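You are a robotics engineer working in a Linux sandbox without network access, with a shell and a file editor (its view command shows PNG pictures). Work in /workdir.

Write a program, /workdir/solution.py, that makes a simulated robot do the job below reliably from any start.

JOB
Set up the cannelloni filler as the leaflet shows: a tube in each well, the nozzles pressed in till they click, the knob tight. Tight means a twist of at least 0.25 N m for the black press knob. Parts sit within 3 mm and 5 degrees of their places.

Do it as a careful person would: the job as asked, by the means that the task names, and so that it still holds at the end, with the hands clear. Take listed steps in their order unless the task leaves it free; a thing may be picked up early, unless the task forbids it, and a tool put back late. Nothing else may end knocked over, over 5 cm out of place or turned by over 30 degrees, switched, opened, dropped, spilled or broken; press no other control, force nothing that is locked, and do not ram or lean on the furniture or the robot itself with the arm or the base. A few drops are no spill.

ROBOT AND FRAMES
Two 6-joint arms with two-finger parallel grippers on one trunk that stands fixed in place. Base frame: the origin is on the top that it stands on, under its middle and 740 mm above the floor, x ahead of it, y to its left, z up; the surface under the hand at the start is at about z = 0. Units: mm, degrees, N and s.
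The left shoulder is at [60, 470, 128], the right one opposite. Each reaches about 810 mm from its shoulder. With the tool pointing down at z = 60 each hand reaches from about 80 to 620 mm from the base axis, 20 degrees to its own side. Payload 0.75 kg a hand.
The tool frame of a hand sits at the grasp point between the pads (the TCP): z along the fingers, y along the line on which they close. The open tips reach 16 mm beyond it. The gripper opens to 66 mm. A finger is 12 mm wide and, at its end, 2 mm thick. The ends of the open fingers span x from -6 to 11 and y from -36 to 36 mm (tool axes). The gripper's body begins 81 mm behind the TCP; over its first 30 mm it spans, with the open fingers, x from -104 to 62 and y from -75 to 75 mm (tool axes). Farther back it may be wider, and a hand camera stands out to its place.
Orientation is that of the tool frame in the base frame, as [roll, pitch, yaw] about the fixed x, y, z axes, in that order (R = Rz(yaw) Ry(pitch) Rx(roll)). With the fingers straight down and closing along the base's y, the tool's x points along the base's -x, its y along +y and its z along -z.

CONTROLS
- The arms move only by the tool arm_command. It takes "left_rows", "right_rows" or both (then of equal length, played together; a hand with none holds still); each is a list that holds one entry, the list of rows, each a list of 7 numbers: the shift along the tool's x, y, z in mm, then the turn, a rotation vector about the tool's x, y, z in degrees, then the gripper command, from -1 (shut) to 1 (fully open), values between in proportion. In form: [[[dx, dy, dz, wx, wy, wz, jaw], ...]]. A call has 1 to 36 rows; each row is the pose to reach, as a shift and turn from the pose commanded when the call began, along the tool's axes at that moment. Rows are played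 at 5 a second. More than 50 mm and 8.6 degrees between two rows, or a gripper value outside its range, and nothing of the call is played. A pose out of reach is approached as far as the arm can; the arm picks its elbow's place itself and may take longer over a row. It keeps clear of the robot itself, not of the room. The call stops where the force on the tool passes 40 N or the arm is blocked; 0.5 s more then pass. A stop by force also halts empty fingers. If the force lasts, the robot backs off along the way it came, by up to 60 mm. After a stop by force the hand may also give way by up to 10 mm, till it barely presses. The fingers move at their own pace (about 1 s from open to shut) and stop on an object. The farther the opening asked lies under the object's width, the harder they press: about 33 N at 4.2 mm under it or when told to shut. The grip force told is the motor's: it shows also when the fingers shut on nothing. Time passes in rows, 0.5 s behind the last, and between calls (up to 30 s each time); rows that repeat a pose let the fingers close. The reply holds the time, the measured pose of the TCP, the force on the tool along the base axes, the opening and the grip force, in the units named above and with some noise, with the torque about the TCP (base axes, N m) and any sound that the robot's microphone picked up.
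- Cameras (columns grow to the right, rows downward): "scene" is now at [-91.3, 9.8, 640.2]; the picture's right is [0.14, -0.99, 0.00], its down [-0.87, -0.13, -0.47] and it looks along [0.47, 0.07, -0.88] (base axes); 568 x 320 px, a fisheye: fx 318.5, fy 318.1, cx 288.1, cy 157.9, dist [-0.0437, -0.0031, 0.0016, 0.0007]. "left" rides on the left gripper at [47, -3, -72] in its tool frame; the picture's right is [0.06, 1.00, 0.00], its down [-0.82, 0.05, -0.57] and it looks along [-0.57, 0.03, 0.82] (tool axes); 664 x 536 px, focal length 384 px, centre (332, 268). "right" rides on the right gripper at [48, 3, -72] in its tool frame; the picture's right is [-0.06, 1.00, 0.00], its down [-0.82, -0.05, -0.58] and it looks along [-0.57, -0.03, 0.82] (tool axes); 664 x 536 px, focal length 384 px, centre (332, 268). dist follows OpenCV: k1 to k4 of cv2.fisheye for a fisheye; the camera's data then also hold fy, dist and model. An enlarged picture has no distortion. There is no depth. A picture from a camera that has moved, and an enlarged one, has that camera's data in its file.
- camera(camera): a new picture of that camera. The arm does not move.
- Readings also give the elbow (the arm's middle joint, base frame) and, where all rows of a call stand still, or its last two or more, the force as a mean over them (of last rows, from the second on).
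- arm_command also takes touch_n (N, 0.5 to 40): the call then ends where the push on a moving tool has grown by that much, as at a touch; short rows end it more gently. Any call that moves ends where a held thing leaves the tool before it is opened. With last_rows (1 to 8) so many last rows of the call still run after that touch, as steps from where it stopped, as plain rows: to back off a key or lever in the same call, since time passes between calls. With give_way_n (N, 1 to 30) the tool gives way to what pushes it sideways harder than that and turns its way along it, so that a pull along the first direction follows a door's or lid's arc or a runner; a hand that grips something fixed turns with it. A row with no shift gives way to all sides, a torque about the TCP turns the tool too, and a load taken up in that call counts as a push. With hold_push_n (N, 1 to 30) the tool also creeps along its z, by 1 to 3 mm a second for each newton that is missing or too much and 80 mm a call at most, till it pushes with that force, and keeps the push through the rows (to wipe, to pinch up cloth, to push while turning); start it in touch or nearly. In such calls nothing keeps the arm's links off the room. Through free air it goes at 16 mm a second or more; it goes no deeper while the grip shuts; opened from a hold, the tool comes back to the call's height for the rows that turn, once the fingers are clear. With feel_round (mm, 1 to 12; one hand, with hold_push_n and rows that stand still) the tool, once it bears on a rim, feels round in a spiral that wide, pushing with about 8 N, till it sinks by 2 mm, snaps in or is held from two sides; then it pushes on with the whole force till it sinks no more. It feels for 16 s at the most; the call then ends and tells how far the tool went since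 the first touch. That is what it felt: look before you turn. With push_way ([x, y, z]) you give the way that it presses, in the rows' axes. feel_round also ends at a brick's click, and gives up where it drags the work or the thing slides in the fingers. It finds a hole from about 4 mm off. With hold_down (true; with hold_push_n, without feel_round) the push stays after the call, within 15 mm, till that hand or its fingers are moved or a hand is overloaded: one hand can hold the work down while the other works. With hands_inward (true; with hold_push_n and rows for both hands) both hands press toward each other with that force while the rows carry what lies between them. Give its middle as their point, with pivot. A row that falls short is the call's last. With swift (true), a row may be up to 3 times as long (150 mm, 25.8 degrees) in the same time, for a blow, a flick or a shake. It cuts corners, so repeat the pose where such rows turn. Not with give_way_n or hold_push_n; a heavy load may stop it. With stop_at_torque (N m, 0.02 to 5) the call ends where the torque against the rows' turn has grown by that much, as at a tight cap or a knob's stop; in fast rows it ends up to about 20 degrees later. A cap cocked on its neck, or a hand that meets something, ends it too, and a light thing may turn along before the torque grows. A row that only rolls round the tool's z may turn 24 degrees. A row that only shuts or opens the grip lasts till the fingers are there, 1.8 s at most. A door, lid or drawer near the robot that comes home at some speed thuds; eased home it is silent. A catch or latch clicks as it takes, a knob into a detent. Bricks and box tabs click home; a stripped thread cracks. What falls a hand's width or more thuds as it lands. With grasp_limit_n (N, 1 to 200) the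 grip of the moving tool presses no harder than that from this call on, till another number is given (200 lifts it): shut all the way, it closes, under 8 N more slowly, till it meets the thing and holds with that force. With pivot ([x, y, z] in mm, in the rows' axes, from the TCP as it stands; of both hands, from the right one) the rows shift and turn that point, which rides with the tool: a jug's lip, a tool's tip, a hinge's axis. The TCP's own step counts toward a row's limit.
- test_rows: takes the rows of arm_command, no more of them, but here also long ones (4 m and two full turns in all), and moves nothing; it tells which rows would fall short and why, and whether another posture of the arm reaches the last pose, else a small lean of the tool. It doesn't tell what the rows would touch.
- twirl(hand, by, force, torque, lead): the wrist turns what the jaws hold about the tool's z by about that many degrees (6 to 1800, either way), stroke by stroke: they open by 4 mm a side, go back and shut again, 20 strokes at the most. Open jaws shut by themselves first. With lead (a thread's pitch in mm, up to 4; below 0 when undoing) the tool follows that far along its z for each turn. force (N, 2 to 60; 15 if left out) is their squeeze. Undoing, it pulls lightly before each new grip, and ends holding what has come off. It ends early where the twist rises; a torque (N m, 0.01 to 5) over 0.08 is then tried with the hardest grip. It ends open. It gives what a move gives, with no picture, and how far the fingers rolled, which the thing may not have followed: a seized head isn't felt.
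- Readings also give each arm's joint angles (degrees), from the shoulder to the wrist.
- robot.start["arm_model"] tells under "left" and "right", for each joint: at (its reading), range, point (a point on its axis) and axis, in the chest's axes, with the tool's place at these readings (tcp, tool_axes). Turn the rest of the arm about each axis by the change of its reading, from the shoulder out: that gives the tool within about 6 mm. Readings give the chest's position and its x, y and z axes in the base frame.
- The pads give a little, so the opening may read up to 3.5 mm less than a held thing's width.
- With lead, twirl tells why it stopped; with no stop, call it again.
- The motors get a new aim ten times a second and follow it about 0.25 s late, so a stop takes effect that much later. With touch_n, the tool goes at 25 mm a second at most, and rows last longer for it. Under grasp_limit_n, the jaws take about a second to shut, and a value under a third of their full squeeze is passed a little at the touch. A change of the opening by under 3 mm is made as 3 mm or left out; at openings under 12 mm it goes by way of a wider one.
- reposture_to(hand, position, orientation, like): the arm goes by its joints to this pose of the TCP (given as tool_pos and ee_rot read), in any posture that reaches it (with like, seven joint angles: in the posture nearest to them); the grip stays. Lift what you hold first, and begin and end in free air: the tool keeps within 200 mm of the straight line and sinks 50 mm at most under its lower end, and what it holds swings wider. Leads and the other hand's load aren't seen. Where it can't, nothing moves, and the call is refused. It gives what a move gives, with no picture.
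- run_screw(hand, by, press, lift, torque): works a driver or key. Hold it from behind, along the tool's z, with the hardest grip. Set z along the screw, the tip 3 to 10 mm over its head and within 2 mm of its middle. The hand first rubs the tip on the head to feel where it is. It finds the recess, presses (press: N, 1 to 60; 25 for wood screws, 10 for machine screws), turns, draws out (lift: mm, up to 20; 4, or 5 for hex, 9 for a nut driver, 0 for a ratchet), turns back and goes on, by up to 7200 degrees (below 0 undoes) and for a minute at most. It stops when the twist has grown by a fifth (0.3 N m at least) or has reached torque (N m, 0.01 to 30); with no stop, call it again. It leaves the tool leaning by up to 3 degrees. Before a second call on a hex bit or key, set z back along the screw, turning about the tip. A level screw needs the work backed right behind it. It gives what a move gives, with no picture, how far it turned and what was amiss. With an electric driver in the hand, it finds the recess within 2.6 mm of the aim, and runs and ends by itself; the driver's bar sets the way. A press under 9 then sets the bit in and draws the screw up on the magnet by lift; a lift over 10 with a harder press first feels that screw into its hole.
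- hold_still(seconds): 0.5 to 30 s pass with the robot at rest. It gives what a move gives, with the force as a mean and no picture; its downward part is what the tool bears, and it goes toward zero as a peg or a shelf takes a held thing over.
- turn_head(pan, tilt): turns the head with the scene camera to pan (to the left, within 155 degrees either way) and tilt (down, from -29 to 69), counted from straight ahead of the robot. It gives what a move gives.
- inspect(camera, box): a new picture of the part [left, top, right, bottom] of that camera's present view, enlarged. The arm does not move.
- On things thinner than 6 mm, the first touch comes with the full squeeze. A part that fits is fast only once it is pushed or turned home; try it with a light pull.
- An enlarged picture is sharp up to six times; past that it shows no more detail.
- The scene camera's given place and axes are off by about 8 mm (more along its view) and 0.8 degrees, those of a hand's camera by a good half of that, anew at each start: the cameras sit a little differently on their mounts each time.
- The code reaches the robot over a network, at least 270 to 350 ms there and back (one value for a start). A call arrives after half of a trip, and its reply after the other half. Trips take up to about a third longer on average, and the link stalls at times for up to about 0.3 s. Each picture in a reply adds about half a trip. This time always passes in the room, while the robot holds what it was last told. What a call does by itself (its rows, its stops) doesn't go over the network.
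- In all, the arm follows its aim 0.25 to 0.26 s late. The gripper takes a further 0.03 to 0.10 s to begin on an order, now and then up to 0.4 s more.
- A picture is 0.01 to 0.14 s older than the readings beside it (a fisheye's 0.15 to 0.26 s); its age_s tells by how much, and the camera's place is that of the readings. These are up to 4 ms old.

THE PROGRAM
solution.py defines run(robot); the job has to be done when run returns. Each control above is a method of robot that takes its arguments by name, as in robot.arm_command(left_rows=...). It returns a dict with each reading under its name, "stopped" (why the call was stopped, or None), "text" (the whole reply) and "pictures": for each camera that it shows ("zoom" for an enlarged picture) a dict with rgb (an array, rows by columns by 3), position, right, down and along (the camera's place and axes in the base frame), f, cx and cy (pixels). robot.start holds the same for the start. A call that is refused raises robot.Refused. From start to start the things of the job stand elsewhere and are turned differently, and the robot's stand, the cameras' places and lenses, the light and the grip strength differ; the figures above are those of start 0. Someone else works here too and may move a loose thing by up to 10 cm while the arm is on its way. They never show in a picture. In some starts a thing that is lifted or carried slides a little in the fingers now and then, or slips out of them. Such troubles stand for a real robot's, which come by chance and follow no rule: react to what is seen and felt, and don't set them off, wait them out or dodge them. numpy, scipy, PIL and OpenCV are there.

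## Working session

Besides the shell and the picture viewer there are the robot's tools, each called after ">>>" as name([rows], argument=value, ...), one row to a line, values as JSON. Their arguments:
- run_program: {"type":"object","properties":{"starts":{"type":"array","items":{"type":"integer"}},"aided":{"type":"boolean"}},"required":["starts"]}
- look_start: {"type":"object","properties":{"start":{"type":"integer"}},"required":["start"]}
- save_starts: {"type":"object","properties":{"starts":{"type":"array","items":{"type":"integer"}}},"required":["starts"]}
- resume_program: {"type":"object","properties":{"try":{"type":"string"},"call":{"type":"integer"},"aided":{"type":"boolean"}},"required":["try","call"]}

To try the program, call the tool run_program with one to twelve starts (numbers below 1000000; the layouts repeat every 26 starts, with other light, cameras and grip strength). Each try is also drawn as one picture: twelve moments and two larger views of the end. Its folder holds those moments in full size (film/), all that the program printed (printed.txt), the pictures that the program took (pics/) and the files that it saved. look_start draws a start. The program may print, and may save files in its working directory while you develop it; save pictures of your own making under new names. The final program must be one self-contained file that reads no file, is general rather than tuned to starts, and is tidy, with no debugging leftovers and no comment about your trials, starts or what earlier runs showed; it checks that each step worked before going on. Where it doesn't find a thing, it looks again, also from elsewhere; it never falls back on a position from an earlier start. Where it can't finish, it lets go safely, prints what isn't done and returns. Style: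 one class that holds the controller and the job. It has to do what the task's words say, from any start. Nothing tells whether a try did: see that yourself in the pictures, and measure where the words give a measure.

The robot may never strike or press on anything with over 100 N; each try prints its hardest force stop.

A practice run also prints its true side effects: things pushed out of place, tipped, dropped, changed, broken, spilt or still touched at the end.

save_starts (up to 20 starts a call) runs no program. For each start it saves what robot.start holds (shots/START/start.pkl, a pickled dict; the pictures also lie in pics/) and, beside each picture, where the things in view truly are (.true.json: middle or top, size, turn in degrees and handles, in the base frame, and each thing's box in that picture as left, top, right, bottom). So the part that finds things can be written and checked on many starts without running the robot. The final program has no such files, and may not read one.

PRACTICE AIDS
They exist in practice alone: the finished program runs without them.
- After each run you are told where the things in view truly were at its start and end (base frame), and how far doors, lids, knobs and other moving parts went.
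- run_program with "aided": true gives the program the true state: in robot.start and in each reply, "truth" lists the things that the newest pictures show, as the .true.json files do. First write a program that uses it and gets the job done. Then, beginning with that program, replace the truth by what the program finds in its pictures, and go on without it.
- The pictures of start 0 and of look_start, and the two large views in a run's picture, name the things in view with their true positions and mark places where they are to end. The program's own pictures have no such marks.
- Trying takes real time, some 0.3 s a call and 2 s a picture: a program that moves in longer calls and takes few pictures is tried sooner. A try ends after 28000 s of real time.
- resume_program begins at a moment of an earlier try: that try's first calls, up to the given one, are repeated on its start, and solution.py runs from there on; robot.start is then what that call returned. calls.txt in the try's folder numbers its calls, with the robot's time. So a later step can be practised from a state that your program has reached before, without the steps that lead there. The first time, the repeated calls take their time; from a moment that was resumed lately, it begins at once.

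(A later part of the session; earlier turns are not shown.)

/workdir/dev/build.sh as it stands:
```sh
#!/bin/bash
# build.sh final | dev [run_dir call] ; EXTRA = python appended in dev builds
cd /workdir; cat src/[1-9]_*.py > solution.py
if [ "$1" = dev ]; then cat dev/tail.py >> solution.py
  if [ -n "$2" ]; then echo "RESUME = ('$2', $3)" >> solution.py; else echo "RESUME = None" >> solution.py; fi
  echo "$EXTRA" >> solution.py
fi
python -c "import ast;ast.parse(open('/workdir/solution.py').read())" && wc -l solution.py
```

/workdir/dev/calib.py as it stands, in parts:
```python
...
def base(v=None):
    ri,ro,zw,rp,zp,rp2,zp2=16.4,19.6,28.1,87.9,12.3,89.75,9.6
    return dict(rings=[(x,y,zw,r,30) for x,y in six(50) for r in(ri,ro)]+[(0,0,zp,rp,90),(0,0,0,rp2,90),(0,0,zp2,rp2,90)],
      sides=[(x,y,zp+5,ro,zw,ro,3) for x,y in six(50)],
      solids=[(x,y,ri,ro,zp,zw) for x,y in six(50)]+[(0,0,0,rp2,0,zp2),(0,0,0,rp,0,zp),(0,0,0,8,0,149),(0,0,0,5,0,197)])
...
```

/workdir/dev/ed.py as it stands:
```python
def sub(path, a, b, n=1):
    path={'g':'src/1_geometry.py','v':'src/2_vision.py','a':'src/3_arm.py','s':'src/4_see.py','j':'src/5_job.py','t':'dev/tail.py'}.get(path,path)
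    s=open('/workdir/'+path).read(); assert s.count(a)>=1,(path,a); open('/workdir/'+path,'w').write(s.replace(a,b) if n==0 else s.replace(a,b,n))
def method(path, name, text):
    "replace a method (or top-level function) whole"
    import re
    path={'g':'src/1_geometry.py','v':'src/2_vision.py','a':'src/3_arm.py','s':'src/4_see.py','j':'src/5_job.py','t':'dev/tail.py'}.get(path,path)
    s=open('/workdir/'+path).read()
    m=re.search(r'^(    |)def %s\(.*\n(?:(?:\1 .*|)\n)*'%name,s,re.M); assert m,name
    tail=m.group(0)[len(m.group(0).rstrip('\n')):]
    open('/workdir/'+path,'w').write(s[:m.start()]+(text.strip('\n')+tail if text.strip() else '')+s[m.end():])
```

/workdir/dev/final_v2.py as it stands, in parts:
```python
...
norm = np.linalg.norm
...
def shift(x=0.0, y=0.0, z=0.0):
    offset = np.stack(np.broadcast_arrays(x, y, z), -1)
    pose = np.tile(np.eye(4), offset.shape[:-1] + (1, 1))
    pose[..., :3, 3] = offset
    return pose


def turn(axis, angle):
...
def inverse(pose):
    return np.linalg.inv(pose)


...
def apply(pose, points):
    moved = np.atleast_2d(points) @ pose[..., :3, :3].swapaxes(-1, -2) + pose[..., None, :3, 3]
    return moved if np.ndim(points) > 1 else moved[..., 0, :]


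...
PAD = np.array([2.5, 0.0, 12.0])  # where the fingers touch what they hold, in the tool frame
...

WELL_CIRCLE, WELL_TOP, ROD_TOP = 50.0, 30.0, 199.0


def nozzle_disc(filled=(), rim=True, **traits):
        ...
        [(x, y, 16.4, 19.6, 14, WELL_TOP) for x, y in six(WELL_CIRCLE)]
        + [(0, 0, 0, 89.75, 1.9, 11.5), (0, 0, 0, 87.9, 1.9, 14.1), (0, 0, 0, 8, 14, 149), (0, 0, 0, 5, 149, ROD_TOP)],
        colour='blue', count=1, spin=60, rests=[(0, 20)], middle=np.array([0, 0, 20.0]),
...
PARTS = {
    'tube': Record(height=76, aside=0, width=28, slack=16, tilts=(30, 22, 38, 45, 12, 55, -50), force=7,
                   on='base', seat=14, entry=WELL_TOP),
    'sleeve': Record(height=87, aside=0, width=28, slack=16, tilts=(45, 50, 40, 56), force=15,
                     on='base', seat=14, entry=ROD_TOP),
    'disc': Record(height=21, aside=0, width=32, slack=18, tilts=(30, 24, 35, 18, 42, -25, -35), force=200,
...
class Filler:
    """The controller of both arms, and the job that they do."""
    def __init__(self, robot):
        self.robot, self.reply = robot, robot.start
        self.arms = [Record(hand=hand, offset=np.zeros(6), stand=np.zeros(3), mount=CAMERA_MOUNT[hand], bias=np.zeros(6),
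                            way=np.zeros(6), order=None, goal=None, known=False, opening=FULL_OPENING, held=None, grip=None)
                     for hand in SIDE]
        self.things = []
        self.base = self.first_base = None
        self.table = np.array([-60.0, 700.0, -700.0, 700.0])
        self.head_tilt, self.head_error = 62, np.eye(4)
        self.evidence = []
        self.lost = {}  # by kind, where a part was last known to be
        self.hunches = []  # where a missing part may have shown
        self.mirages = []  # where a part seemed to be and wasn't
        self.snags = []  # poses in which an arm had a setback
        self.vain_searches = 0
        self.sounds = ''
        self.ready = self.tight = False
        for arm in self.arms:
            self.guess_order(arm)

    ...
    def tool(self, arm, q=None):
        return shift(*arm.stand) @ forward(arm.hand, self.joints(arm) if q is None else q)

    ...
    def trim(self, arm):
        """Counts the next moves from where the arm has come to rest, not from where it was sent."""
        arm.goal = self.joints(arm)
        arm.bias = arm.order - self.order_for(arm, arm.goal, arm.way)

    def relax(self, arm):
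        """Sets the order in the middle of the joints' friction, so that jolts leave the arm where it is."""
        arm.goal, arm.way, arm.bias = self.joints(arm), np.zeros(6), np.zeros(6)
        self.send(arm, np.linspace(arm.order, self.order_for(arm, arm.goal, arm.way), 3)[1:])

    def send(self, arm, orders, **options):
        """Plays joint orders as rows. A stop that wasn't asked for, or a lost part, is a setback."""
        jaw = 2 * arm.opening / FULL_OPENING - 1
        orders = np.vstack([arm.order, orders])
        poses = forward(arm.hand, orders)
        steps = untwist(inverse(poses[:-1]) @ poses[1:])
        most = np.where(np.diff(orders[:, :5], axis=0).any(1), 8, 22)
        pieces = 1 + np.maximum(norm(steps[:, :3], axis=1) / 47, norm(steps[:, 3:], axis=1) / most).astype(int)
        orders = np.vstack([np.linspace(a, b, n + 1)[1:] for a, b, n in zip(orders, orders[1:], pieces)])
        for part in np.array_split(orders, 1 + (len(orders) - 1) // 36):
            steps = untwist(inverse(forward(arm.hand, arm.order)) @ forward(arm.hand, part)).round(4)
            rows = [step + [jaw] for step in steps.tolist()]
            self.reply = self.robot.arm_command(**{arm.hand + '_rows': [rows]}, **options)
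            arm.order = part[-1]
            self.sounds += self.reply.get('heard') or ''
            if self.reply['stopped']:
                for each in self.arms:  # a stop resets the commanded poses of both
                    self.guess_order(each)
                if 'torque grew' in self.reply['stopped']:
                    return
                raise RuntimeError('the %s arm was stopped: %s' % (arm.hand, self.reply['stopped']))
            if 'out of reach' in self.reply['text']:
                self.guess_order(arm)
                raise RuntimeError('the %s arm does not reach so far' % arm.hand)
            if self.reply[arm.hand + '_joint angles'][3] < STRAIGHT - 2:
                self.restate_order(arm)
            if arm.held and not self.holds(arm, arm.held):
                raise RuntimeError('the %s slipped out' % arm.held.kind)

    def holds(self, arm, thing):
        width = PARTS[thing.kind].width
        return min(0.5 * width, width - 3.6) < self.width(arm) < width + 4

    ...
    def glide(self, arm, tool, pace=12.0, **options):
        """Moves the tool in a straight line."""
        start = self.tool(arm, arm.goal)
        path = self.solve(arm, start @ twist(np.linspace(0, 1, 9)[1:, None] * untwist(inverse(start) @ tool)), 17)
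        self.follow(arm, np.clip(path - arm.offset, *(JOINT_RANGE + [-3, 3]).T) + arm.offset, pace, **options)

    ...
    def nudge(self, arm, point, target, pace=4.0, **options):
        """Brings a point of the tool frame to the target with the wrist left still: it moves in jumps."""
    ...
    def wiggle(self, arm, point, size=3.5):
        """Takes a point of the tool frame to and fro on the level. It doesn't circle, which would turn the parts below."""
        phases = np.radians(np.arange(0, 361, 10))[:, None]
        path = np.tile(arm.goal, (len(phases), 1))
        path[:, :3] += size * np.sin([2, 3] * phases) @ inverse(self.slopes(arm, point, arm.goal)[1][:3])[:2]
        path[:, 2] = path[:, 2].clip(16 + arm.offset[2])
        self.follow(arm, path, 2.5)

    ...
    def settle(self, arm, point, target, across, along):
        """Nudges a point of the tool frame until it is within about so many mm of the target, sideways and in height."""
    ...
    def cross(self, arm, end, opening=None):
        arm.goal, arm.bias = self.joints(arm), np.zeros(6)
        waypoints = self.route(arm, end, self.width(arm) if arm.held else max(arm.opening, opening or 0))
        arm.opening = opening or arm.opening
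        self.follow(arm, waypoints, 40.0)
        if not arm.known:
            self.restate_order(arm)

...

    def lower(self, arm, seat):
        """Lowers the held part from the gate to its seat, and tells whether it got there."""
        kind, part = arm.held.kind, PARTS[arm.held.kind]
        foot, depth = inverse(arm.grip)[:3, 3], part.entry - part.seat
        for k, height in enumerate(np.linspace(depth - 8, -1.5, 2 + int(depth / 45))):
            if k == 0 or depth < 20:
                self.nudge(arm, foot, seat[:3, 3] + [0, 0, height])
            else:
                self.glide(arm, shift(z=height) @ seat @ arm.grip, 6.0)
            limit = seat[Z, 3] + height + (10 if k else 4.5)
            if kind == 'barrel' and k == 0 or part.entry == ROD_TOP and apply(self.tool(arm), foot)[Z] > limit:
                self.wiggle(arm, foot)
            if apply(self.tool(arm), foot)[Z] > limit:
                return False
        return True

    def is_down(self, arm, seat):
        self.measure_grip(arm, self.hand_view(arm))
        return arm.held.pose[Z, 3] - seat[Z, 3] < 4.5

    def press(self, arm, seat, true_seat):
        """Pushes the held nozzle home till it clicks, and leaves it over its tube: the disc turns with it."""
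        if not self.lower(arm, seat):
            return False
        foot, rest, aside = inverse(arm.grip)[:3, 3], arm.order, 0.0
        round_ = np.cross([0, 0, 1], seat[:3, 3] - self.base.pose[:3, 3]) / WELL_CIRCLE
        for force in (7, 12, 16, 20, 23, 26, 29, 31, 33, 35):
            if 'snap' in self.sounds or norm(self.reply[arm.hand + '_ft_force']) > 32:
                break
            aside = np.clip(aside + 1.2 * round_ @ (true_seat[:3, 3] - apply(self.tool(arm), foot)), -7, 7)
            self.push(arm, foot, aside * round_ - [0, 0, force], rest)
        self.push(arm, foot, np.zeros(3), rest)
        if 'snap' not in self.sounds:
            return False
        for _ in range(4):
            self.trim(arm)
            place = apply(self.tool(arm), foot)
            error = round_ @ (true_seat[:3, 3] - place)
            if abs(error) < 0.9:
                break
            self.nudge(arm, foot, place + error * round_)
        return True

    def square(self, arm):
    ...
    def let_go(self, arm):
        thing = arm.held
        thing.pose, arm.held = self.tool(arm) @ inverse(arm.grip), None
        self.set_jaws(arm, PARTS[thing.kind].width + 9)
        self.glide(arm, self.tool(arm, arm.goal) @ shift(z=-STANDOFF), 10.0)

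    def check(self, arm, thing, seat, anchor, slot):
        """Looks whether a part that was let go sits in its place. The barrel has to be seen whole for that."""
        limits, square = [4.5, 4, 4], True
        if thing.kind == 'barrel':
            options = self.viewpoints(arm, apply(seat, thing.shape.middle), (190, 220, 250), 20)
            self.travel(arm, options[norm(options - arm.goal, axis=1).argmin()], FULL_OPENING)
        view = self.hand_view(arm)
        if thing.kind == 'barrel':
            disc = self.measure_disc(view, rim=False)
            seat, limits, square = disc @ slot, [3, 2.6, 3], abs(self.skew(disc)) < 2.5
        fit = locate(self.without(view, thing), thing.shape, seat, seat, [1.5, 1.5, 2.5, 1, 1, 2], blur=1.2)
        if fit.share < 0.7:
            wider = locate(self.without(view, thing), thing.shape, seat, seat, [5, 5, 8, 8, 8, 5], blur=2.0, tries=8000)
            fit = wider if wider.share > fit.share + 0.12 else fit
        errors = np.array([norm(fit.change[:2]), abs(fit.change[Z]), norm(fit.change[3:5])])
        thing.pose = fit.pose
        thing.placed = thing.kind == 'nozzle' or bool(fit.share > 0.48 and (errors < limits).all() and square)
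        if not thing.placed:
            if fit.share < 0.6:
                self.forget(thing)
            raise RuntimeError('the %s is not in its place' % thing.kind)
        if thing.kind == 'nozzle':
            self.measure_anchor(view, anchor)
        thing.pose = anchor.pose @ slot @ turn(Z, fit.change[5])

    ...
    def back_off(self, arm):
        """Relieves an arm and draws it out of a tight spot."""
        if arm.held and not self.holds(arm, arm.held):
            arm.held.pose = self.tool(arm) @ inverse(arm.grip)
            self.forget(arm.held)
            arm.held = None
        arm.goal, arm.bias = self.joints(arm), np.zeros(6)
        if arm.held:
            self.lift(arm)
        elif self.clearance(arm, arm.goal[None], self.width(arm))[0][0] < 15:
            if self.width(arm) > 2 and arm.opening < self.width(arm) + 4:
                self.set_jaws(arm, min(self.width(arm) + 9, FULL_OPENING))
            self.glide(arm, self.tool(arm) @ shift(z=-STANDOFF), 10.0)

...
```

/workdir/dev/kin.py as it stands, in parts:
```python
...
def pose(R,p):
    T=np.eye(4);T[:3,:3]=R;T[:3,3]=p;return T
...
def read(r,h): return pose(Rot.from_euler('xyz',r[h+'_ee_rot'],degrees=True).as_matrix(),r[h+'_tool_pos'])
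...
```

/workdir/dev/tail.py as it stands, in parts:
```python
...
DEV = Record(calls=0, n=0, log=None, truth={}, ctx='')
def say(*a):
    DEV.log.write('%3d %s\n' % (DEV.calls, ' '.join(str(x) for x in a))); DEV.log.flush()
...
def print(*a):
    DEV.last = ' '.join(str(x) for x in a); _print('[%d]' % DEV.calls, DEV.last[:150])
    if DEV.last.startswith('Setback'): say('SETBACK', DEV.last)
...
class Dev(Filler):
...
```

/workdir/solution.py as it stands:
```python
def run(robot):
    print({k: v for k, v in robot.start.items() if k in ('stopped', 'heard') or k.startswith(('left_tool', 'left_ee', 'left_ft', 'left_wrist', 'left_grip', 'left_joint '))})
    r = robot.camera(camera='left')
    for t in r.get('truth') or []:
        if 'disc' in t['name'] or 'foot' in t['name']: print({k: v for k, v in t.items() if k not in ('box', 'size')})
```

>>> resume_program(try="054_start222", call=199, aided=true)

```text
start 222: the program ran to its end; ended at 461 s after 1 calls; force stops 0; side effects: can disc is still touched; picture: runs/060_start222/film.png
truly, at the start (base frame, mm): cannelloni tube middle [268.0, 307.0, 45.0], turned 111.0 degrees; cannelloni tube middle [470.0, 155.0, 45.0], turned 54.0 degrees; cannelloni tube middle [121.0, 323.0, 45.0], turned -128.0 degrees; cannelloni tube middle [267.0, 366.0, 45.0], turned 97.0 degrees; cannelloni tube middle [141.0, 117.0, 45.0], turned -23.0 degrees; cannelloni tube middle [330.0, 337.0, 45.0], turned 103.0 degrees; black spacer sleeve middle [352.0, 405.0, 48.0], turned -169.0 degrees; white nozzle disc middle [482.0, 327.0, 15.0], turned 83.0 degrees; clear barrel middle [305.0, -439.0, 28.0], turned -88.0 degrees; blue piston middle [435.0, -170.0, 20.0], turned -88.0 degrees; red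 nozzle middle [87.0, -228.0, 10.0], turned -115.0 degrees; red nozzle middle [154.0, -128.0, 10.0], turned 33.0 degrees; red nozzle middle [339.0, -282.0, 10.0], turned -1.0 degrees; red nozzle middle [161.0, 1.0, 10.0], turned 103.0 degrees; red nozzle middle [223.0, -294.0, 10.0], turned -165.0 degrees; red nozzle middle [437.0, -454.0, 10.0], turned 174.0 degrees
truly, at the end (base frame, mm): cannelloni tube middle [283.0, -14.0, 59.0], turned 0.0 degrees; cannelloni tube middle [325.0, 60.0, 59.0], turned 24.0 degrees; cannelloni tube middle [368.0, -15.0, 59.0], turned -32.0 degrees; cannelloni tube middle [282.0, 34.0, 59.0], turned -147.0 degrees; cannelloni tube middle [325.0, -41.0, 59.0], turned -119.0 degrees; black spacer sleeve middle [325.0, 9.0, 62.0], turned 96.0 degrees; white nozzle disc middle [327.0, 8.0, 167.0], turned -90.0 degrees; clear barrel middle [305.0, -439.0, 28.0], turned -88.0 degrees; blue piston middle [435.0, -170.0, 20.0], turned -88.0 degrees; red nozzle middle [87.0, -228.0, 10.0], turned -115.0 degrees; red nozzle middle [154.0, -128.0, 10.0], turned 33.0 degrees; red nozzle middle [339.0, -282.0, 10.0], turned -1.0 degrees; red nozzle middle [161.0, 1.0, 10.0], turned 103.0 degrees; red nozzle middle [223.0, -294.0, 10.0], turned -165.0 degrees; red nozzle middle [437.0, -454.0, 10.0], turned 174.0 degrees; black press knob middle [419.0, -319.0, 10.0], turned 101.0 degrees
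{'stopped': None, 'left_tool_pos': [332.1, 18.1, 183.1], 'left_ee_rot': [-179.6, -30.3, -116.5], 'left_ft_force': [5.7, -6.6, 1.9], 'left_wrist_torque': [0.2, 0.09, -0.08], 'left_grip_width': 30.8, 'left_joint angles': [48.8, 24.9, 0.0, 68.8, 28.7, 75.3, 107.7]}
{'name': 'white nozzle disc', 'centre': [327.0, 8.0, 167.0], 'yaw': -90.0, 'tilt': 0, 'foot_top_z': [151.0, 183.0]}
```

>>> resume_program(try="054_start222", call=200, aided=true)

```text
start 222: the program ran to its end; ended at 464 s after 1 calls; force stops 1, the hardest at 45 N; side effects: can disc is still touched; picture: runs/061_start222/film.png
truly, at the start (base frame, mm): cannelloni tube middle [268.0, 307.0, 45.0], turned 111.0 degrees; cannelloni tube middle [470.0, 155.0, 45.0], turned 54.0 degrees; cannelloni tube middle [121.0, 323.0, 45.0], turned -128.0 degrees; cannelloni tube middle [267.0, 366.0, 45.0], turned 97.0 degrees; cannelloni tube middle [141.0, 117.0, 45.0], turned -23.0 degrees; cannelloni tube middle [330.0, 337.0, 45.0], turned 103.0 degrees; black spacer sleeve middle [352.0, 405.0, 48.0], turned -169.0 degrees; white nozzle disc middle [482.0, 327.0, 15.0], turned 83.0 degrees; clear barrel middle [305.0, -439.0, 28.0], turned -88.0 degrees; blue piston middle [435.0, -170.0, 20.0], turned -88.0 degrees; red nozzle middle [87.0, -228.0, 10.0], turned -115.0 degrees; red nozzle middle [154.0, -128.0, 10.0], turned 33.0 degrees; red nozzle middle [339.0, -282.0, 10.0], turned -1.0 degrees; red nozzle middle [161.0, 1.0, 10.0], turned 103.0 degrees; red nozzle middle [223.0, -294.0, 10.0], turned -165.0 degrees; red nozzle middle [437.0, -454.0, 10.0], turned 174.0 degrees
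truly, at the end (base frame, mm): cannelloni tube middle [283.0, -15.0, 59.0], turned 0.0 degrees; cannelloni tube middle [325.0, 60.0, 59.0], turned 24.0 degrees; cannelloni tube middle [368.0, -15.0, 59.0], turned -32.0 degrees; cannelloni tube middle [282.0, 34.0, 59.0], turned -147.0 degrees; cannelloni tube middle [325.0, -41.0, 59.0], turned -119.0 degrees; black spacer sleeve middle [325.0, 9.0, 62.0], turned 96.0 degrees; white nozzle disc middle [324.0, 10.0, 167.0], turned -86.0 degrees; clear barrel middle [305.0, -439.0, 28.0], turned -88.0 degrees; blue piston middle [435.0, -170.0, 20.0], turned -88.0 degrees; red nozzle middle [87.0, -228.0, 10.0], turned -115.0 degrees; red nozzle middle [154.0, -128.0, 10.0], turned 33.0 degrees; red nozzle middle [339.0, -282.0, 10.0], turned -1.0 degrees; red nozzle middle [161.0, 1.0, 10.0], turned 103.0 degrees; red nozzle middle [223.0, -294.0, 10.0], turned -165.0 degrees; red nozzle middle [437.0, -454.0, 10.0], turned 174.0 degrees; black press knob middle [419.0, -319.0, 10.0], turned 101.0 degrees
{'stopped': 'stopped in row 9 (left hand): the force on the tool passed its limit at 45 N (the readings are from after the stop); the commanded pose is now the measured one', 'left_tool_pos': [328.7, 17.9, 179.4], 'left_ee_rot': [-177.4, -33.0, -117.6], 'left_ft_force': [-5.4, 4.7, -3.7], 'left_wrist_torque': [-0.1, -0.08, 0.08], 'left_grip_width': 30.4, 'left_joint angles': [48.5, 22.8, 0.0, 73.8, 31.5, 70.7, 104.3]}
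{'name': 'white nozzle disc', 'centre': [324.0, 10.0, 167.0], 'yaw': -86.0, 'tilt': 6, 'foot_top_z': [140.0, 193.0]}
```

>>> resume_program(try="054_start222", call=201, aided=true)

```text
start 222: the program ran to its end; ended at 467 s after 1 calls; force stops 1, the hardest at 45 N; side effects: can disc is still touched; picture: runs/062_start222/film.png
truly, at the start (base frame, mm): cannelloni tube middle [268.0, 307.0, 45.0], turned 111.0 degrees; cannelloni tube middle [470.0, 155.0, 45.0], turned 54.0 degrees; cannelloni tube middle [121.0, 323.0, 45.0], turned -128.0 degrees; cannelloni tube middle [267.0, 366.0, 45.0], turned 97.0 degrees; cannelloni tube middle [141.0, 117.0, 45.0], turned -23.0 degrees; cannelloni tube middle [330.0, 337.0, 45.0], turned 103.0 degrees; black spacer sleeve middle [352.0, 405.0, 48.0], turned -169.0 degrees; white nozzle disc middle [482.0, 327.0, 15.0], turned 83.0 degrees; clear barrel middle [305.0, -439.0, 28.0], turned -88.0 degrees; blue piston middle [435.0, -170.0, 20.0], turned -88.0 degrees; red nozzle middle [87.0, -228.0, 10.0], turned -115.0 degrees; red nozzle middle [154.0, -128.0, 10.0], turned 33.0 degrees; red nozzle middle [339.0, -282.0, 10.0], turned -1.0 degrees; red nozzle middle [161.0, 1.0, 10.0], turned 103.0 degrees; red nozzle middle [223.0, -294.0, 10.0], turned -165.0 degrees; red nozzle middle [437.0, -454.0, 10.0], turned 174.0 degrees
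truly, at the end (base frame, mm): cannelloni tube middle [283.0, -15.0, 59.0], turned 0.0 degrees; cannelloni tube middle [325.0, 60.0, 59.0], turned 24.0 degrees; cannelloni tube middle [368.0, -15.0, 59.0], turned -32.0 degrees; cannelloni tube middle [282.0, 34.0, 59.0], turned -147.0 degrees; cannelloni tube middle [368.0, 34.0, 59.0], turned -18.0 degrees; cannelloni tube middle [325.0, -41.0, 59.0], turned -119.0 degrees; black spacer sleeve middle [325.0, 9.0, 62.0], turned 96.0 degrees; white nozzle disc middle [326.0, 9.0, 235.0], turned -86.0 degrees; clear barrel middle [305.0, -439.0, 28.0], turned -88.0 degrees; blue piston middle [435.0, -170.0, 20.0], turned -88.0 degrees; red nozzle middle [87.0, -228.0, 10.0], turned -115.0 degrees; red nozzle middle [154.0, -128.0, 10.0], turned 33.0 degrees; red nozzle middle [339.0, -282.0, 10.0], turned -1.0 degrees; red nozzle middle [161.0, 1.0, 10.0], turned 103.0 degrees; red nozzle middle [223.0, -294.0, 10.0], turned -165.0 degrees; red nozzle middle [437.0, -454.0, 10.0], turned 174.0 degrees
{'stopped': None, 'left_tool_pos': [329.9, 17.8, 247.3], 'left_ee_rot': [-177.6, -32.7, -117.8], 'left_ft_force': [-7.7, 7.4, -5.6], 'left_wrist_torque': [-0.13, -0.07, 0.06], 'left_grip_width': 30.4, 'left_joint angles': [48.4, 23.4, 0.0, 59.9, 29.7, 82.6, 111.1]}
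{'name': 'white nozzle disc', 'centre': [326.0, 9.0, 235.0], 'yaw': -86.0, 'tilt': 6, 'foot_top_z': [208.0, 262.0]}
```

```bash
cd /workdir && python - <<'E'
import glob,re,numpy as np,collections
d=collections.defaultdict(list)
for f in sorted(glob.glob('runs/04*/log.txt')+glob.glob('runs/05*/log.txt')):
    kind=None;k=0
    for l in open(f):
        m=re.match(r'\s*\d+ ADVANCE (\w+)',l)
        if m: kind=m[1]
        m=re.match(r'\s*(\d+) (\S+) ([lr]) \d+ pad \[([^]]*)\] err \[([^]]*)\]',l)
        if not m: continue
        if m[2]=='lower/nudge': k=0
        if m[2]=='lower/glide' and kind in('disc','sleeve'): k+=1; d[kind,k].append(np.fromstring(m[5],sep=' ')[2])
for k in sorted(d): print(k,len(d[k]),np.percentile(d[k],[0,5,50,95,100]).round(1))
E
sed -n 894,932p dev/final_v2.py; sed -n 1302,1335p dev/final_v2.py
```

```text
('disc', 1) 43 [-3.  -1.5  0.7  2.9  5.4]
('disc', 2) 43 [ 0.9  0.9  3.1  8.9 40.3]
('sleeve', 1) 39 [-2.5 -1.8  0.3  1.9  2.5]
('sleeve', 2) 39 [-2.5 -0.9  1.3  2.8  3.6]
('sleeve', 3) 39 [-1.8 -1.   1.8  3.8  6.6]
('sleeve', 4) 39 [-1.5 -0.4  1.9  3.3  4.4]
('sleeve', 5) 39 [0.  0.6 1.8 3.4 4.3]
    def route(self, arm, end, opening):
        """Joint waypoints to the end that keep well clear of all things and above the loose ones."""
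        start = arm.goal
        loose = [apply(thing.pose, thing.shape.skin)[:, Z].max() for thing in self.things
                 if thing.kind in PARTS and not thing.placed and thing is not arm.held]
        floor = max(loose + [45]) + 20
        end_gaps, end_heights = self.clearance(arm, np.array([start, end]), opening, bool(arm.held))
        best = (-np.inf, None)
        for vias in self.detours(arm, start, end):
            waypoints = np.array([start, *vias, end])
            path = through(waypoints, 16)
            gaps, heights = self.clearance(arm, path, opening, bool(arm.held))
            along = np.r_[0, np.cumsum(4 * norm(np.diff(path, axis=0), axis=1))]
            from_ends = np.array([along, along[-1] - along])
            wanted = np.minimum((end_gaps[:, None] - 2 + 0.12 * from_ends).min(0), 22)
            above = np.minimum((end_heights[:, None] - 4 + 0.4 * from_ends).min(0), floor)
            spare = min((gaps - wanted).min(), 0.3 * (heights - above).min())
            if gaps.min() > min(end_gaps.min() - 2.5, 5) and spare > best[0]:
                best = (spare, waypoints[1:])
            if best[0] >= 0:
                break
        if best[1] is None:
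            raise RuntimeError('no free way for the %s arm' % arm.hand)
        return best[1]

    def travel(self, arm, end, opening=None):
        """Takes an arm to the joint angles by a free way, after parking the other one."""
        for other in self.arms:
            if other is not arm:
                self.park(other)
        self.cross(arm, end, opening)

    def cross(self, arm, end, opening=None):
        arm.goal, arm.bias = self.joints(arm), np.zeros(6)
        waypoints = self.route(arm, end, self.width(arm) if arm.held else max(arm.opening, opening or 0))
        arm.opening = opening or arm.opening
        self.follow(arm, waypoints, 40.0)
        if not arm.known:
            self.restate_order(arm)
    def catches(self, part, tools):
        """For each pose of the tool: whether the fingers, in closing on the part, would catch a piece of the filler."""
        ways = np.arange(part.width / 2 + 1.5, (part.width + part.slack) / 2, 2)
        points = apply(tools, [(PAD[X], side * way, z) for way in ways for side in (-1, 1) for z in (14, 0, -20)])
        gaps = [distance(thing.shape, apply(inverse(thing.pose), points.reshape(-1, 3))) for thing in self.things if thing.placed]
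        return np.reshape(gaps, (len(gaps), *points.shape[:2])).min((0, 2), initial=1) < 0

    def place_effort(self, arm, kind, tools, leeway=0.0):
        part = PARTS[kind]
        heights = np.linspace(0, self.hover(kind), 2 + int(self.hover(kind) / 35))
        stages = [shift(z=height) @ tools for height in heights] + [tools @ shift(z=-28)]
        return self.effort(arm, stages, part.width + 9, leeway)

    def hover(self, kind):
        """How high over its seat a part is held for the last look."""
        return (ROD_TOP + 10 if kind == 'barrel' else PARTS[kind].entry + 14) - PARTS[kind].seat

    def stances(self, kind, pose):
        """The poses that a part may be taken to have: some can go in with either end up."""
        return [pose, overturned(SHAPES[kind], pose)] if SHAPES[kind].reversible and tilt_of(pose) > 45 else [pose]

    def placements(self, kind):
        """For each arm and free place: the cost of each grip for putting the part there. Awkward places come first."""
        anchor, slots = self.slots(kind)
        grips, penalty = self.grips(kind, PARTS[kind].tilts)
        period = 6 if kind == 'disc' else 1
        options = []
        for slot in slots:
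            costs = [self.place_effort(arm, kind, anchor.pose @ slot @ grips) + penalty for arm in self.arms]
            costs = [np.tile(cost.reshape(len(cost), -1, period).min(1), len(AZIMUTHS) // period) for cost in costs]
            ease = sum(np.isfinite(cost).any(1).sum() for cost in costs)
            options += [Record(arm=arm, slot=slot, cost=cost + 0.5 * ease) for arm, cost in zip(self.arms, costs)]
        return options
```

```bash
cd /workdir && cp -r src dev/src_v2 && grep -ln "self.sounds" src/*; grep -ln "ROD_TOP = " src/*; python - <<'E'
import sys,glob; sys.path.insert(0,'dev')
from ed import sub,method
def where(text): return next(f for f in sorted(glob.glob('src/*.py')) if text in open(f).read())
def rep(a,b): sub(where(a),a,b)
rep("WELL_CIRCLE, WELL_TOP, ROD_TOP = 50.0, 30.0, 199.0\n","WELL_CIRCLE, WELL_TOP, ROD_TOP = 50.0, 30.0, 199.0\nROD_STEP = 149.0  # where the rod widens from its thread to its hexagon\n")
rep("(0, 0, 0, 8, 14, 149), (0, 0, 0, 5, 149, ROD_TOP)","(0, 0, 0, 8, 14, ROD_STEP), (0, 0, 0, 5, ROD_STEP, ROD_TOP)")
rep("        self.vain_searches = 0\n        self.sounds = ''\n","        self.vain_searches = 0\n")
rep("            self.sounds += self.reply.get('heard') or ''\n","            self.listen(arm)\n")
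rep("    def holds(self, arm, thing):\n",'''    def listen(self, arm):
        """The nozzle at the fingers counts as fitted from when it snaps in till it pops out."""
        nozzles, pad = [thing for thing in self.things if thing.kind == 'nozzle'], apply(self.tool(arm), PAD)
        for sound in (self.reply.get('heard') or '').replace(',', ' ').split():
            if sound in ('snap', 'pop') and nozzles:
                nozzle = min(nozzles, key=lambda thing: 0 if thing is arm.held else norm(thing.pose[:3, 3] - pad))
                nozzle.placed = sound == 'snap'

    def holds(self, arm, thing):
''')
rep("        self.sounds = ''\n","")
rep("if 'snap' in self.sounds or norm","if arm.held.placed or norm")
rep('''        if 'snap' not in self.sounds:
            return False
        for _ in range(4):
            self.trim(arm)
            place = apply(self.tool(arm), foot)
            error = round_ @ (true_seat[:3, 3] - place)
            if abs(error) < 0.9:
                break
            self.nudge(arm, foot, place + error * round_)
        return True
''','''        if not arm.held.placed:
            return False
        for _ in range(4):
            self.trim(arm)
            place = apply(self.tool(arm), foot)
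            error = round_ @ (true_seat[:3, 3] - place)
            if abs(error) < 0.9 or not arm.held.placed:
                break
            self.nudge(arm, foot, place + error * round_)
        return arm.held.placed
''')
rep('''"""Pushes the held nozzle home till it clicks, and leaves it over its tube: the disc turns with it."""''',
    '''"""Pushes the held nozzle home till it clicks, leaves it over its tube (the disc turns with it) and tells whether it holds."""''')
rep('''        thing.placed = thing.kind == 'nozzle' or bool(fit.share > 0.48 and (errors < limits).all() and square)
''','''        if thing.kind != 'nozzle':
            thing.placed = bool(fit.share > 0.48 and (errors < limits).all() and square)
''')
rep('''        """Relieves an arm and draws it out of a tight spot."""
''','''        """Relieves an arm and draws it out of a tight spot. A nozzle that has clicked stays where it is."""
        if arm.held and arm.held.placed:
            self.relax(arm)
            self.let_go(arm)
''')
method(where('def lower('),'lower','''
    def lower(self, arm, seat):
        """Lowers the held part to its seat, with a halt just past each edge that may catch it. Tells whether it got there."""
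        kind, part = arm.held.kind, PARTS[arm.held.kind]
        foot, depth = inverse(arm.grip)[:3, 3], part.entry - part.seat
        halts = [(depth - 8, 4.5)] + [(ROD_STEP - part.seat - 11, 7)] * (kind in ('sleeve', 'disc'))
        last = halts[-1][0]
        halts += [(height, 10) for height in np.linspace(last, -1.5, 2 + int((last + 8) / 45))[1:]]
        for k, (height, lag) in enumerate(halts):
            if k == 0 or depth < 20:
                self.nudge(arm, foot, seat[:3, 3] + [0, 0, height])
            else:
                self.glide(arm, shift(z=height) @ seat @ arm.grip, 6.0)
            limit = seat[Z, 3] + height + lag
            if kind == 'barrel' and k == 0 or part.entry == ROD_TOP and apply(self.tool(arm), foot)[Z] > limit:
                self.wiggle(arm, foot)
            if apply(self.tool(arm), foot)[Z] > limit:
                return False
        return True
''')
E
cat > dev/extra_pop.py <<'E'
DEV.k = Counter()
def _press(self, arm, seat, true_seat):
    DEV.k['press'] += 1
    if DEV.k['press'] in (1, 5): true_seat = shift(*(2.5 * np.cross([0, 0, 1], seat[:3, 3] - self.base.pose[:3, 3]) / WELL_CIRCLE)) @ true_seat
    r = Filler.press(self, arm, seat, true_seat); say('PRESS', DEV.k['press'], r); return r
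def _nudge(self, arm, point, target, *a, **k):
    if traceback.extract_stack()[-2].name == 'press':
        if DEV.k['press'] == 1: say('INJECT rise'); target = target + [0, 0, 7]
        if DEV.k['press'] == 5: say('INJECT setback'); raise RuntimeError('test setback after the click')
    Filler.nudge(self, arm, point, target, *a, **k)
_let_go = Dev.let_go
def _letgo(self, arm):
    if arm.held.kind == 'nozzle' and arm.held.placed and DEV.k['press'] == 3:
        say('INJECT pull at let go')
        for _ in range(3):
            if arm.held.placed: Filler.nudge(self, arm, PAD, apply(self.tool(arm, arm.goal), PAD) + [0, 0, 4])
    _let_go(self, arm)
def _lower(self, arm, seat):
    if arm.held.kind == 'disc' and not DEV.k['disc']:
        DEV.k['disc'] = 1; say('INJECT disc turn'); seat = seat @ turn(Z, 22)
        self.glide(arm, shift(z=94) @ seat @ arm.grip, 10.0); self.settle(arm, inverse(arm.grip)[:3, 3], seat[:3, 3] + [0, 0, 94], 0.7, 2.8)
    r = Filler.lower(self, arm, seat); say('LOWER', arm.held.kind, r); return r
Dev.press, Dev.nudge, Dev.let_go, Dev.lower = _press, _nudge, _letgo, _lower
E
bash dev/build.sh final; diff dev/final_v2.py solution.py; grep -n sounds solution.py; EXTRA="$(cat dev/extra_pop.py)" bash dev/build.sh dev; df -h /workdir | tail -1
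```

```text
src/3_arm.py
src/5_job.py
src/1_geometry.py
1893 solution.py
218a219
> ROD_STEP = 149.0  # where the rod widens from its thread to its hexagon
244c245
<         + [(0, 0, 0, 89.75, 1.9, 11.5), (0, 0, 0, 87.9, 1.9, 14.1), (0, 0, 0, 8, 14, 149), (0, 0, 0, 5, 149, ROD_TOP)],
---
>         + [(0, 0, 0, 89.75, 1.9, 11.5), (0, 0, 0, 87.9, 1.9, 14.1), (0, 0, 0, 8, 14, ROD_STEP), (0, 0, 0, 5, ROD_STEP, ROD_TOP)],
685d685
<         self.sounds = ''
754c754
<             self.sounds += self.reply.get('heard') or ''
---
>             self.listen(arm)
768a769,776
>     def listen(self, arm):
>         """The nozzle at the fingers counts as fitted from when it snaps in till it pops out."""
>         nozzles, pad = [thing for thing in self.things if thing.kind == 'nozzle'], apply(self.tool(arm), PAD)
>         for sound in (self.reply.get('heard') or '').replace(',', ' ').split():
>             if sound in ('snap', 'pop') and nozzles:
>                 nozzle = min(nozzles, key=lambda thing: 0 if thing is arm.held else norm(thing.pose[:3, 3] - pad))
>                 nozzle.placed = sound == 'snap'
> 
1551d1558
<         self.sounds = ''
1582c1589
<         """Lowers the held part from the gate to its seat, and tells whether it got there."""
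---
>         """Lowers the held part to its seat, with a halt just past each edge that may catch it. Tells whether it got there."""
1585c1592,1595
<         for k, height in enumerate(np.linspace(depth - 8, -1.5, 2 + int(depth / 45))):
---
>         halts = [(depth - 8, 4.5)] + [(ROD_STEP - part.seat - 11, 7)] * (kind in ('sleeve', 'disc'))
>         last = halts[-1][0]
>         halts += [(height, 10) for height in np.linspace(last, -1.5, 2 + int((last + 8) / 45))[1:]]
>         for k, (height, lag) in enumerate(halts):
1590c1600
<             limit = seat[Z, 3] + height + (10 if k else 4.5)
---
>             limit = seat[Z, 3] + height + lag
1602c1612
<         """Pushes the held nozzle home till it clicks, and leaves it over its tube: the disc turns with it."""
---
>         """Pushes the held nozzle home till it clicks, leaves it over its tube (the disc turns with it) and tells whether it holds."""
1608c1618
<             if 'snap' in self.sounds or norm(self.reply[arm.hand + '_ft_force']) > 32:
---
>             if arm.held.placed or norm(self.reply[arm.hand + '_ft_force']) > 32:
1613c1623
<         if 'snap' not in self.sounds:
---
>         if not arm.held.placed:
1619c1629
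<             if abs(error) < 0.9:
---
>             if abs(error) < 0.9 or not arm.held.placed:
1622c1632
<         return True
---
>         return arm.held.placed
1655c1665,1666
<         thing.placed = thing.kind == 'nozzle' or bool(fit.share > 0.48 and (errors < limits).all() and square)
---
>         if thing.kind != 'nozzle':
>             thing.placed = bool(fit.share > 0.48 and (errors < limits).all() and square)
1798c1809,1812
<         """Relieves an arm and draws it out of a tight spot."""
---
>         """Relieves an arm and draws it out of a tight spot. A nozzle that has clicked stays where it is."""
>         if arm.held and arm.held.placed:
>             self.relax(arm)
>             self.let_go(arm)
2050 solution.py
/dev/vda        252G   27G   55G  33% /
```

>>> run_program(starts=[219,222,213,221,223,206], aided=true)

```text
start 219: the program ran to its end; ended at 1378 s after 609 calls; force stops 0; side effects: none; picture: runs/063_start219/film.png
truly, at the start (base frame, mm): cannelloni tube middle [395.0, 92.0, 45.0], turned 134.0 degrees; cannelloni tube middle [248.0, 336.0, 45.0], turned -177.0 degrees; cannelloni tube middle [84.0, 318.0, 45.0], turned -72.0 degrees; cannelloni tube middle [335.0, 344.0, 45.0], turned -42.0 degrees; cannelloni tube middle [262.0, 159.0, 45.0], turned -154.0 degrees; cannelloni tube middle [71.0, 165.0, 45.0], turned 177.0 degrees; black spacer sleeve middle [128.0, 194.0, 48.0], turned -10.0 degrees; white nozzle disc middle [458.0, 248.0, 15.0], turned -2.0 degrees; clear barrel middle [242.0, -520.0, 28.0], turned 111.0 degrees; blue piston middle [406.0, -271.0, 20.0], turned -97.0 degrees; red nozzle middle [360.0, -488.0, 10.0], turned -173.0 degrees; red nozzle middle [467.0, -112.0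, 10.0], turned -52.0 degrees; red nozzle middle [95.0, -285.0, 10.0], turned 81.0 degrees; red nozzle middle [135.0, -47.0, 10.0], turned 155.0 degrees; red nozzle middle [420.0, -557.0, 10.0], turned -115.0 degrees; red nozzle middle [574.0, -361.0, 10.0], turned -32.0 degrees
truly, at the end (base frame, mm): cannelloni tube middle [281.0, -116.0, 59.0], turned -76.0 degrees; cannelloni tube middle [326.0, -41.0, 59.0], turned 58.0 degrees; cannelloni tube middle [283.0, -66.0, 59.0], turned -124.0 degrees; white nozzle disc middle [325.0, -91.0, 125.0], turned -90.0 degrees; clear barrel middle [324.0, -90.0, 145.0], turned -32.0 degrees; blue piston middle [324.0, -91.0, 160.0], turned -117.0 degrees; red nozzle middle [368.0, -116.0, 111.0], turned -50.0 degrees; red nozzle middle [281.0, -66.0, 111.0], turned 148.0 degrees; red nozzle middle [325.0, -41.0, 111.0], turned 69.0 degrees; red nozzle middle [368.0, -66.0, 111.0], turned 107.0 degrees; red nozzle middle [325.0, -141.0, 111.0], turned -74.0 degrees; red nozzle middle [281.0, -116.0, 111.0], turned -145.0 degrees; black press knob middle [325.0, -91.0, 189.0], turned 8.0 degrees; nozzle block middle [265.0, -290.0, 17.0], turned -90.0 degrees; filler foot middle [325.0, -91.0, 99.0], turned -90.0 degrees
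[395] Setback: test setback after the click.
[445] Setback: the barrel is not where it was.
[609] The filler is set up.
[609] placed 17 cpu 85 wall 1509

start 222: the program ran to its end; ended at 1276 s after 560 calls; force stops 0; side effects: none; picture: runs/063_start222/film.png
truly, at the start (base frame, mm): cannelloni tube middle [268.0, 307.0, 45.0], turned 111.0 degrees; cannelloni tube middle [470.0, 155.0, 45.0], turned 54.0 degrees; cannelloni tube middle [121.0, 323.0, 45.0], turned -128.0 degrees; cannelloni tube middle [267.0, 366.0, 45.0], turned 97.0 degrees; cannelloni tube middle [141.0, 117.0, 45.0], turned -23.0 degrees; cannelloni tube middle [330.0, 337.0, 45.0], turned 103.0 degrees; black spacer sleeve middle [352.0, 405.0, 48.0], turned -169.0 degrees; white nozzle disc middle [482.0, 327.0, 15.0], turned 83.0 degrees; clear barrel middle [305.0, -439.0, 28.0], turned -88.0 degrees; blue piston middle [435.0, -170.0, 20.0], turned -88.0 degrees; red nozzle middle [87.0, -228.0, 10.0], turned -115.0 degrees; red nozzle middle [154.0, -128.0, 10.0], turned 33.0 degrees; red nozzle middle [339.0, -282.0, 10.0], turned -1.0 degrees; red nozzle middle [161.0, 1.0, 10.0], turned 103.0 degrees; red nozzle middle [223.0, -294.0, 10.0], turned -165.0 degrees; red nozzle middle [437.0, -454.0, 10.0], turned 174.0 degrees
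truly, at the end (base frame, mm): cannelloni tube middle [324.0, -40.0, 59.0], turned 61.0 degrees; cannelloni tube middle [280.0, 35.0, 59.0], turned 62.0 degrees; cannelloni tube middle [282.0, -15.0, 59.0], turned -157.0 degrees; white nozzle disc middle [325.0, 10.0, 125.0], turned -89.0 degrees; clear barrel middle [325.0, 11.0, 145.0], turned 61.0 degrees; blue piston middle [325.0, 11.0, 160.0], turned 27.0 degrees; red nozzle middle [282.0, -15.0, 111.0], turned -147.0 degrees; red nozzle middle [325.0, -40.0, 111.0], turned -60.0 degrees; red nozzle middle [368.0, -14.0, 111.0], turned -40.0 degrees; black press knob middle [325.0, 10.0, 189.0], turned 44.0 degrees; nozzle block middle [265.0, -190.0, 17.0], turned -90.0 degrees
[331] Setback: test setback after the click.
[383] Setback: the right arm was stopped: stopped in row 6 (right hand): the held thing left the tool; the commanded pose is now the measured one.
[560] The filler is set up.
[560] placed 17 cpu 85 wall 1484

start 213: the program ran to its end; ended at 1368 s after 586 calls; force stops 0; side effects: none; picture: runs/063_start213/film.png
truly, at the start (base frame, mm): cannelloni tube middle [308.0, 113.0, 45.0], turned 180.0 degrees; cannelloni tube middle [166.0, 31.0, 45.0], turned -140.0 degrees; cannelloni tube middle [177.0, -53.0, 45.0], turned -126.0 degrees; cannelloni tube middle [216.0, 121.0, 45.0], turned -170.0 degrees; cannelloni tube middle [402.0, 308.0, 45.0], turned 1.0 degrees; cannelloni tube middle [144.0, 161.0, 45.0], turned -41.0 degrees; black spacer sleeve middle [502.0, 308.0, 48.0], turned 63.0 degrees; white nozzle disc middle [421.0, 172.0, 15.0], turned -92.0 degrees; clear barrel middle [430.0, -573.0, 28.0], turned 74.0 degrees; blue piston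 middle [412.0, -295.0, 20.0], turned -66.0 degrees; red nozzle middle [79.0, -320.0, 10.0], turned 126.0 degrees; red nozzle middle [93.0, -260.0, 10.0], turned -129.0 degrees; red nozzle middle [172.0, -153.0, 10.0], turned -35.0 degrees; red nozzle middle [387.0, 38.0, 10.0], turned -13.0 degrees; red nozzle middle [145.0, -317.0, 10.0], turned 100.0 degrees; red nozzle middle [154.0, -229.0, 10.0], turned 148.0 degrees
truly, at the end (base frame, mm): cannelloni tube middle [281.0, -115.0, 59.0], turned -86.0 degrees; cannelloni tube middle [282.0, -65.0, 59.0], turned -135.0 degrees; cannelloni tube middle [323.0, -41.0, 59.0], turned 21.0 degrees; white nozzle disc middle [325.0, -90.0, 125.0], turned 150.0 degrees; clear barrel middle [327.0, -90.0, 145.0], turned -60.0 degrees; blue piston middle [325.0, -90.0, 160.0], turned -86.0 degrees; red nozzle middle [282.0, -65.0, 111.0], turned 126.0 degrees; red nozzle middle [369.0, -116.0, 111.0], turned -86.0 degrees; red nozzle middle [369.0, -66.0, 111.0], turned 71.0 degrees; red nozzle middle [282.0, -115.0, 111.0], turned -141.0 degrees; red nozzle middle [326.0, -40.0, 111.0], turned 142.0 degrees; red nozzle middle [325.0, -140.0, 111.0], turned -74.0 degrees; black press knob middle [325.0, -90.0, 189.0], turned -97.0 degrees; nozzle block middle [265.0, -290.0, 17.0], turned -90.0 degrees; filler foot middle [325.0, -90.0, 99.0], turned -90.0 degrees
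[381] Setback: test setback after the click.
[586] The filler is set up.
[586] placed 17 cpu 80 wall 1523

start 221: the program ran to its end; ended at 1373 s after 605 calls; force stops 0; side effects: none; picture: runs/063_start221/film.png
truly, at the start (base frame, mm): cannelloni tube middle [314.0, 340.0, 45.0], turned -168.0 degrees; cannelloni tube middle [144.0, 81.0, 45.0], turned -29.0 degrees; cannelloni tube middle [116.0, 273.0, 45.0], turned 80.0 degrees; cannelloni tube middle [109.0, 17.0, 45.0], turned -93.0 degrees; cannelloni tube middle [437.0, 387.0, 45.0], turned -78.0 degrees; cannelloni tube middle [74.0, 322.0, 45.0], turned -88.0 degrees; black spacer sleeve middle [335.0, 209.0, 48.0], turned -102.0 degrees; white nozzle disc middle [445.0, 245.0, 15.0], turned -90.0 degrees; clear barrel middle [302.0, -385.0, 28.0], turned -90.0 degrees; blue piston middle [435.0, -215.0, 20.0], turned -88.0 degrees; red nozzle middle [252.0, 137.0, 10.0], turned 12.0 degrees; red nozzle middle [120.0, -165.0, 10.0], turned -158.0 degrees; red nozzle middle [175.0, -85.0, 10.0], turned -21.0 degrees; red nozzle middle [466.0, -64.0, 10.0], turned -146.0 degrees; red nozzle middle [425.0, -332.0, 10.0], turned 45.0 degrees; red nozzle middle [115.0, -286.0, 10.0], turned -99.0 degrees
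truly, at the end (base frame, mm): cannelloni tube middle [282.0, 35.0, 59.0], turned -33.0 degrees; cannelloni tube middle [325.0, -40.0, 59.0], turned 128.0 degrees; cannelloni tube middle [283.0, -14.0, 59.0], turned 104.0 degrees; white nozzle disc middle [325.0, 9.0, 125.0], turned -90.0 degrees; clear barrel middle [326.0, 10.0, 145.0], turned 164.0 degrees; blue piston middle [326.0, 10.0, 160.0], turned -107.0 degrees; red nozzle middle [325.0, -41.0, 111.0], turned -66.0 degrees; red nozzle middle [368.0, -16.0, 111.0], turned -42.0 degrees; red nozzle middle [369.0, 34.0, 111.0], turned 39.0 degrees; red nozzle middle [282.0, -16.0, 111.0], turned 171.0 degrees; red nozzle middle [282.0, 34.0, 111.0], turned 156.0 degrees; black press knob middle [325.0, 10.0, 189.0], turned -68.0 degrees; nozzle block middle [265.0, -190.0, 17.0], turned -90.0 degrees
[130] Setback: the left arm was stopped: stopped in row 6 (left hand): the held thing left the tool; the commanded pose is now the measured one.
[379] Setback: test setback after the click.
[605] The filler is set up.
[605] placed 17 cpu 101 wall 1605

start 223: the program ran to its end; ended at 1291 s after 571 calls; force stops 0; side effects: none; picture: runs/063_start223/film.png
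truly, at the start (base frame, mm): cannelloni tube middle [289.0, 311.0, 45.0], turned -30.0 degrees; cannelloni tube middle [162.0, 207.0, 45.0], turned -174.0 degrees; cannelloni tube middle [171.0, 279.0, 45.0], turned -161.0 degrees; cannelloni tube middle [227.0, 231.0, 45.0], turned -113.0 degrees; cannelloni tube middle [239.0, 440.0, 45.0], turned 12.0 degrees; cannelloni tube middle [294.0, 185.0, 45.0], turned 23.0 degrees; black spacer sleeve middle [346.0, 421.0, 48.0], turned -89.0 degrees; white nozzle disc middle [445.0, 295.0, 15.0], turned -90.0 degrees; clear barrel middle [381.0, -361.0, 28.0], turned 95.0 degrees; blue piston middle [429.0, -152.0, 20.0], turned -9.0 degrees; red nozzle middle [272.0, -264.0, 10.0], turned -71.0 degrees; red nozzle middle [151.0, 46.0, 10.0], turned 161.0 degrees; red nozzle middle [90.0, -105.0, 10.0], turned 52.0 degrees; red nozzle middle [97.0, -208.0, 10.0], turned 31.0 degrees; red nozzle middle [476.0, 50.0, 10.0], turned -133.0 degrees; red nozzle middle [162.0, -46.0, 10.0], turned -60.0 degrees
truly, at the end (base frame, mm): cannelloni tube middle [282.0, 86.0, 59.0], turned -115.0 degrees; cannelloni tube middle [325.0, 10.0, 59.0], turned 30.0 degrees; cannelloni tube middle [281.0, 36.0, 59.0], turned 174.0 degrees; white nozzle disc middle [325.0, 60.0, 125.0], turned -88.0 degrees; clear barrel middle [325.0, 61.0, 145.0], turned 46.0 degrees; blue piston middle [325.0, 60.0, 160.0], turned 57.0 degrees; red nozzle middle [326.0, 10.0, 111.0], turned -64.0 degrees; red nozzle middle [282.0, 34.0, 111.0], turned -158.0 degrees; red nozzle middle [369.0, 37.0, 111.0], turned -40.0 degrees; black press knob middle [325.0, 60.0, 189.0], turned 135.0 degrees; nozzle block middle [265.0, -140.0, 17.0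], turned -90.0 degrees
[361] Setback: test setback after the click.
[571] The filler is set up.
[571] placed 17 cpu 83 wall 1383

start 206: the program ran to its end; ended at 1230 s after 529 calls; force stops 0; side effects: none; picture: runs/063_start206/film.png
truly, at the start (base frame, mm): cannelloni tube middle [143.0, 198.0, 45.0], turned -72.0 degrees; cannelloni tube middle [247.0, 330.0, 45.0], turned -15.0 degrees; cannelloni tube middle [248.0, 226.0, 45.0], turned -95.0 degrees; cannelloni tube middle [418.0, 179.0, 45.0], turned -152.0 degrees; cannelloni tube middle [267.0, 498.0, 45.0], turned 42.0 degrees; cannelloni tube middle [92.0, 119.0, 45.0], turned 74.0 degrees; black spacer sleeve middle [408.0, 41.0, 48.0], turned -62.0 degrees; white nozzle disc middle [368.0, 305.0, 15.0], turned -84.0 degrees; clear barrel middle [255.0, -325.0, 28.0], turned -90.0 degrees; blue piston middle [374.0, -162.0, 20.0], turned -94.0 degrees; red nozzle middle [100.0, -150.0, 10.0], turned -117.0 degrees; red nozzle middle [13.0, -267.0, 10.0], turned 78.0 degrees; red nozzle middle [28.0, -156.0, 10.0], turned 40.0 degrees; red nozzle middle [65.0, -247.0, 10.0], turned -156.0 degrees; red nozzle middle [369.0, -349.0, 10.0], turned -86.0 degrees; red nozzle middle [120.0, -60.0, 10.0], turned -53.0 degrees
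truly, at the end (base frame, mm): cannelloni tube middle [232.0, 36.0, 59.0], turned 73.0 degrees; cannelloni tube middle [233.0, 86.0, 59.0], turned -101.0 degrees; cannelloni tube middle [276.0, 11.0, 59.0], turned 55.0 degrees; white nozzle disc middle [275.0, 60.0, 125.0], turned 91.0 degrees; clear barrel middle [276.0, 61.0, 145.0], turned 137.0 degrees; blue piston middle [275.0, 60.0, 160.0], turned -175.0 degrees; black press knob middle [275.0, 60.0, 189.0], turned -93.0 degrees; nozzle block middle [215.0, -140.0, 17.0], turned -90.0 degrees
[317] Setback: test setback after the click.
[405] Setback: the knob is not where it was.
[529] The filler is set up.
[529] placed 17 cpu 100 wall 1424
```

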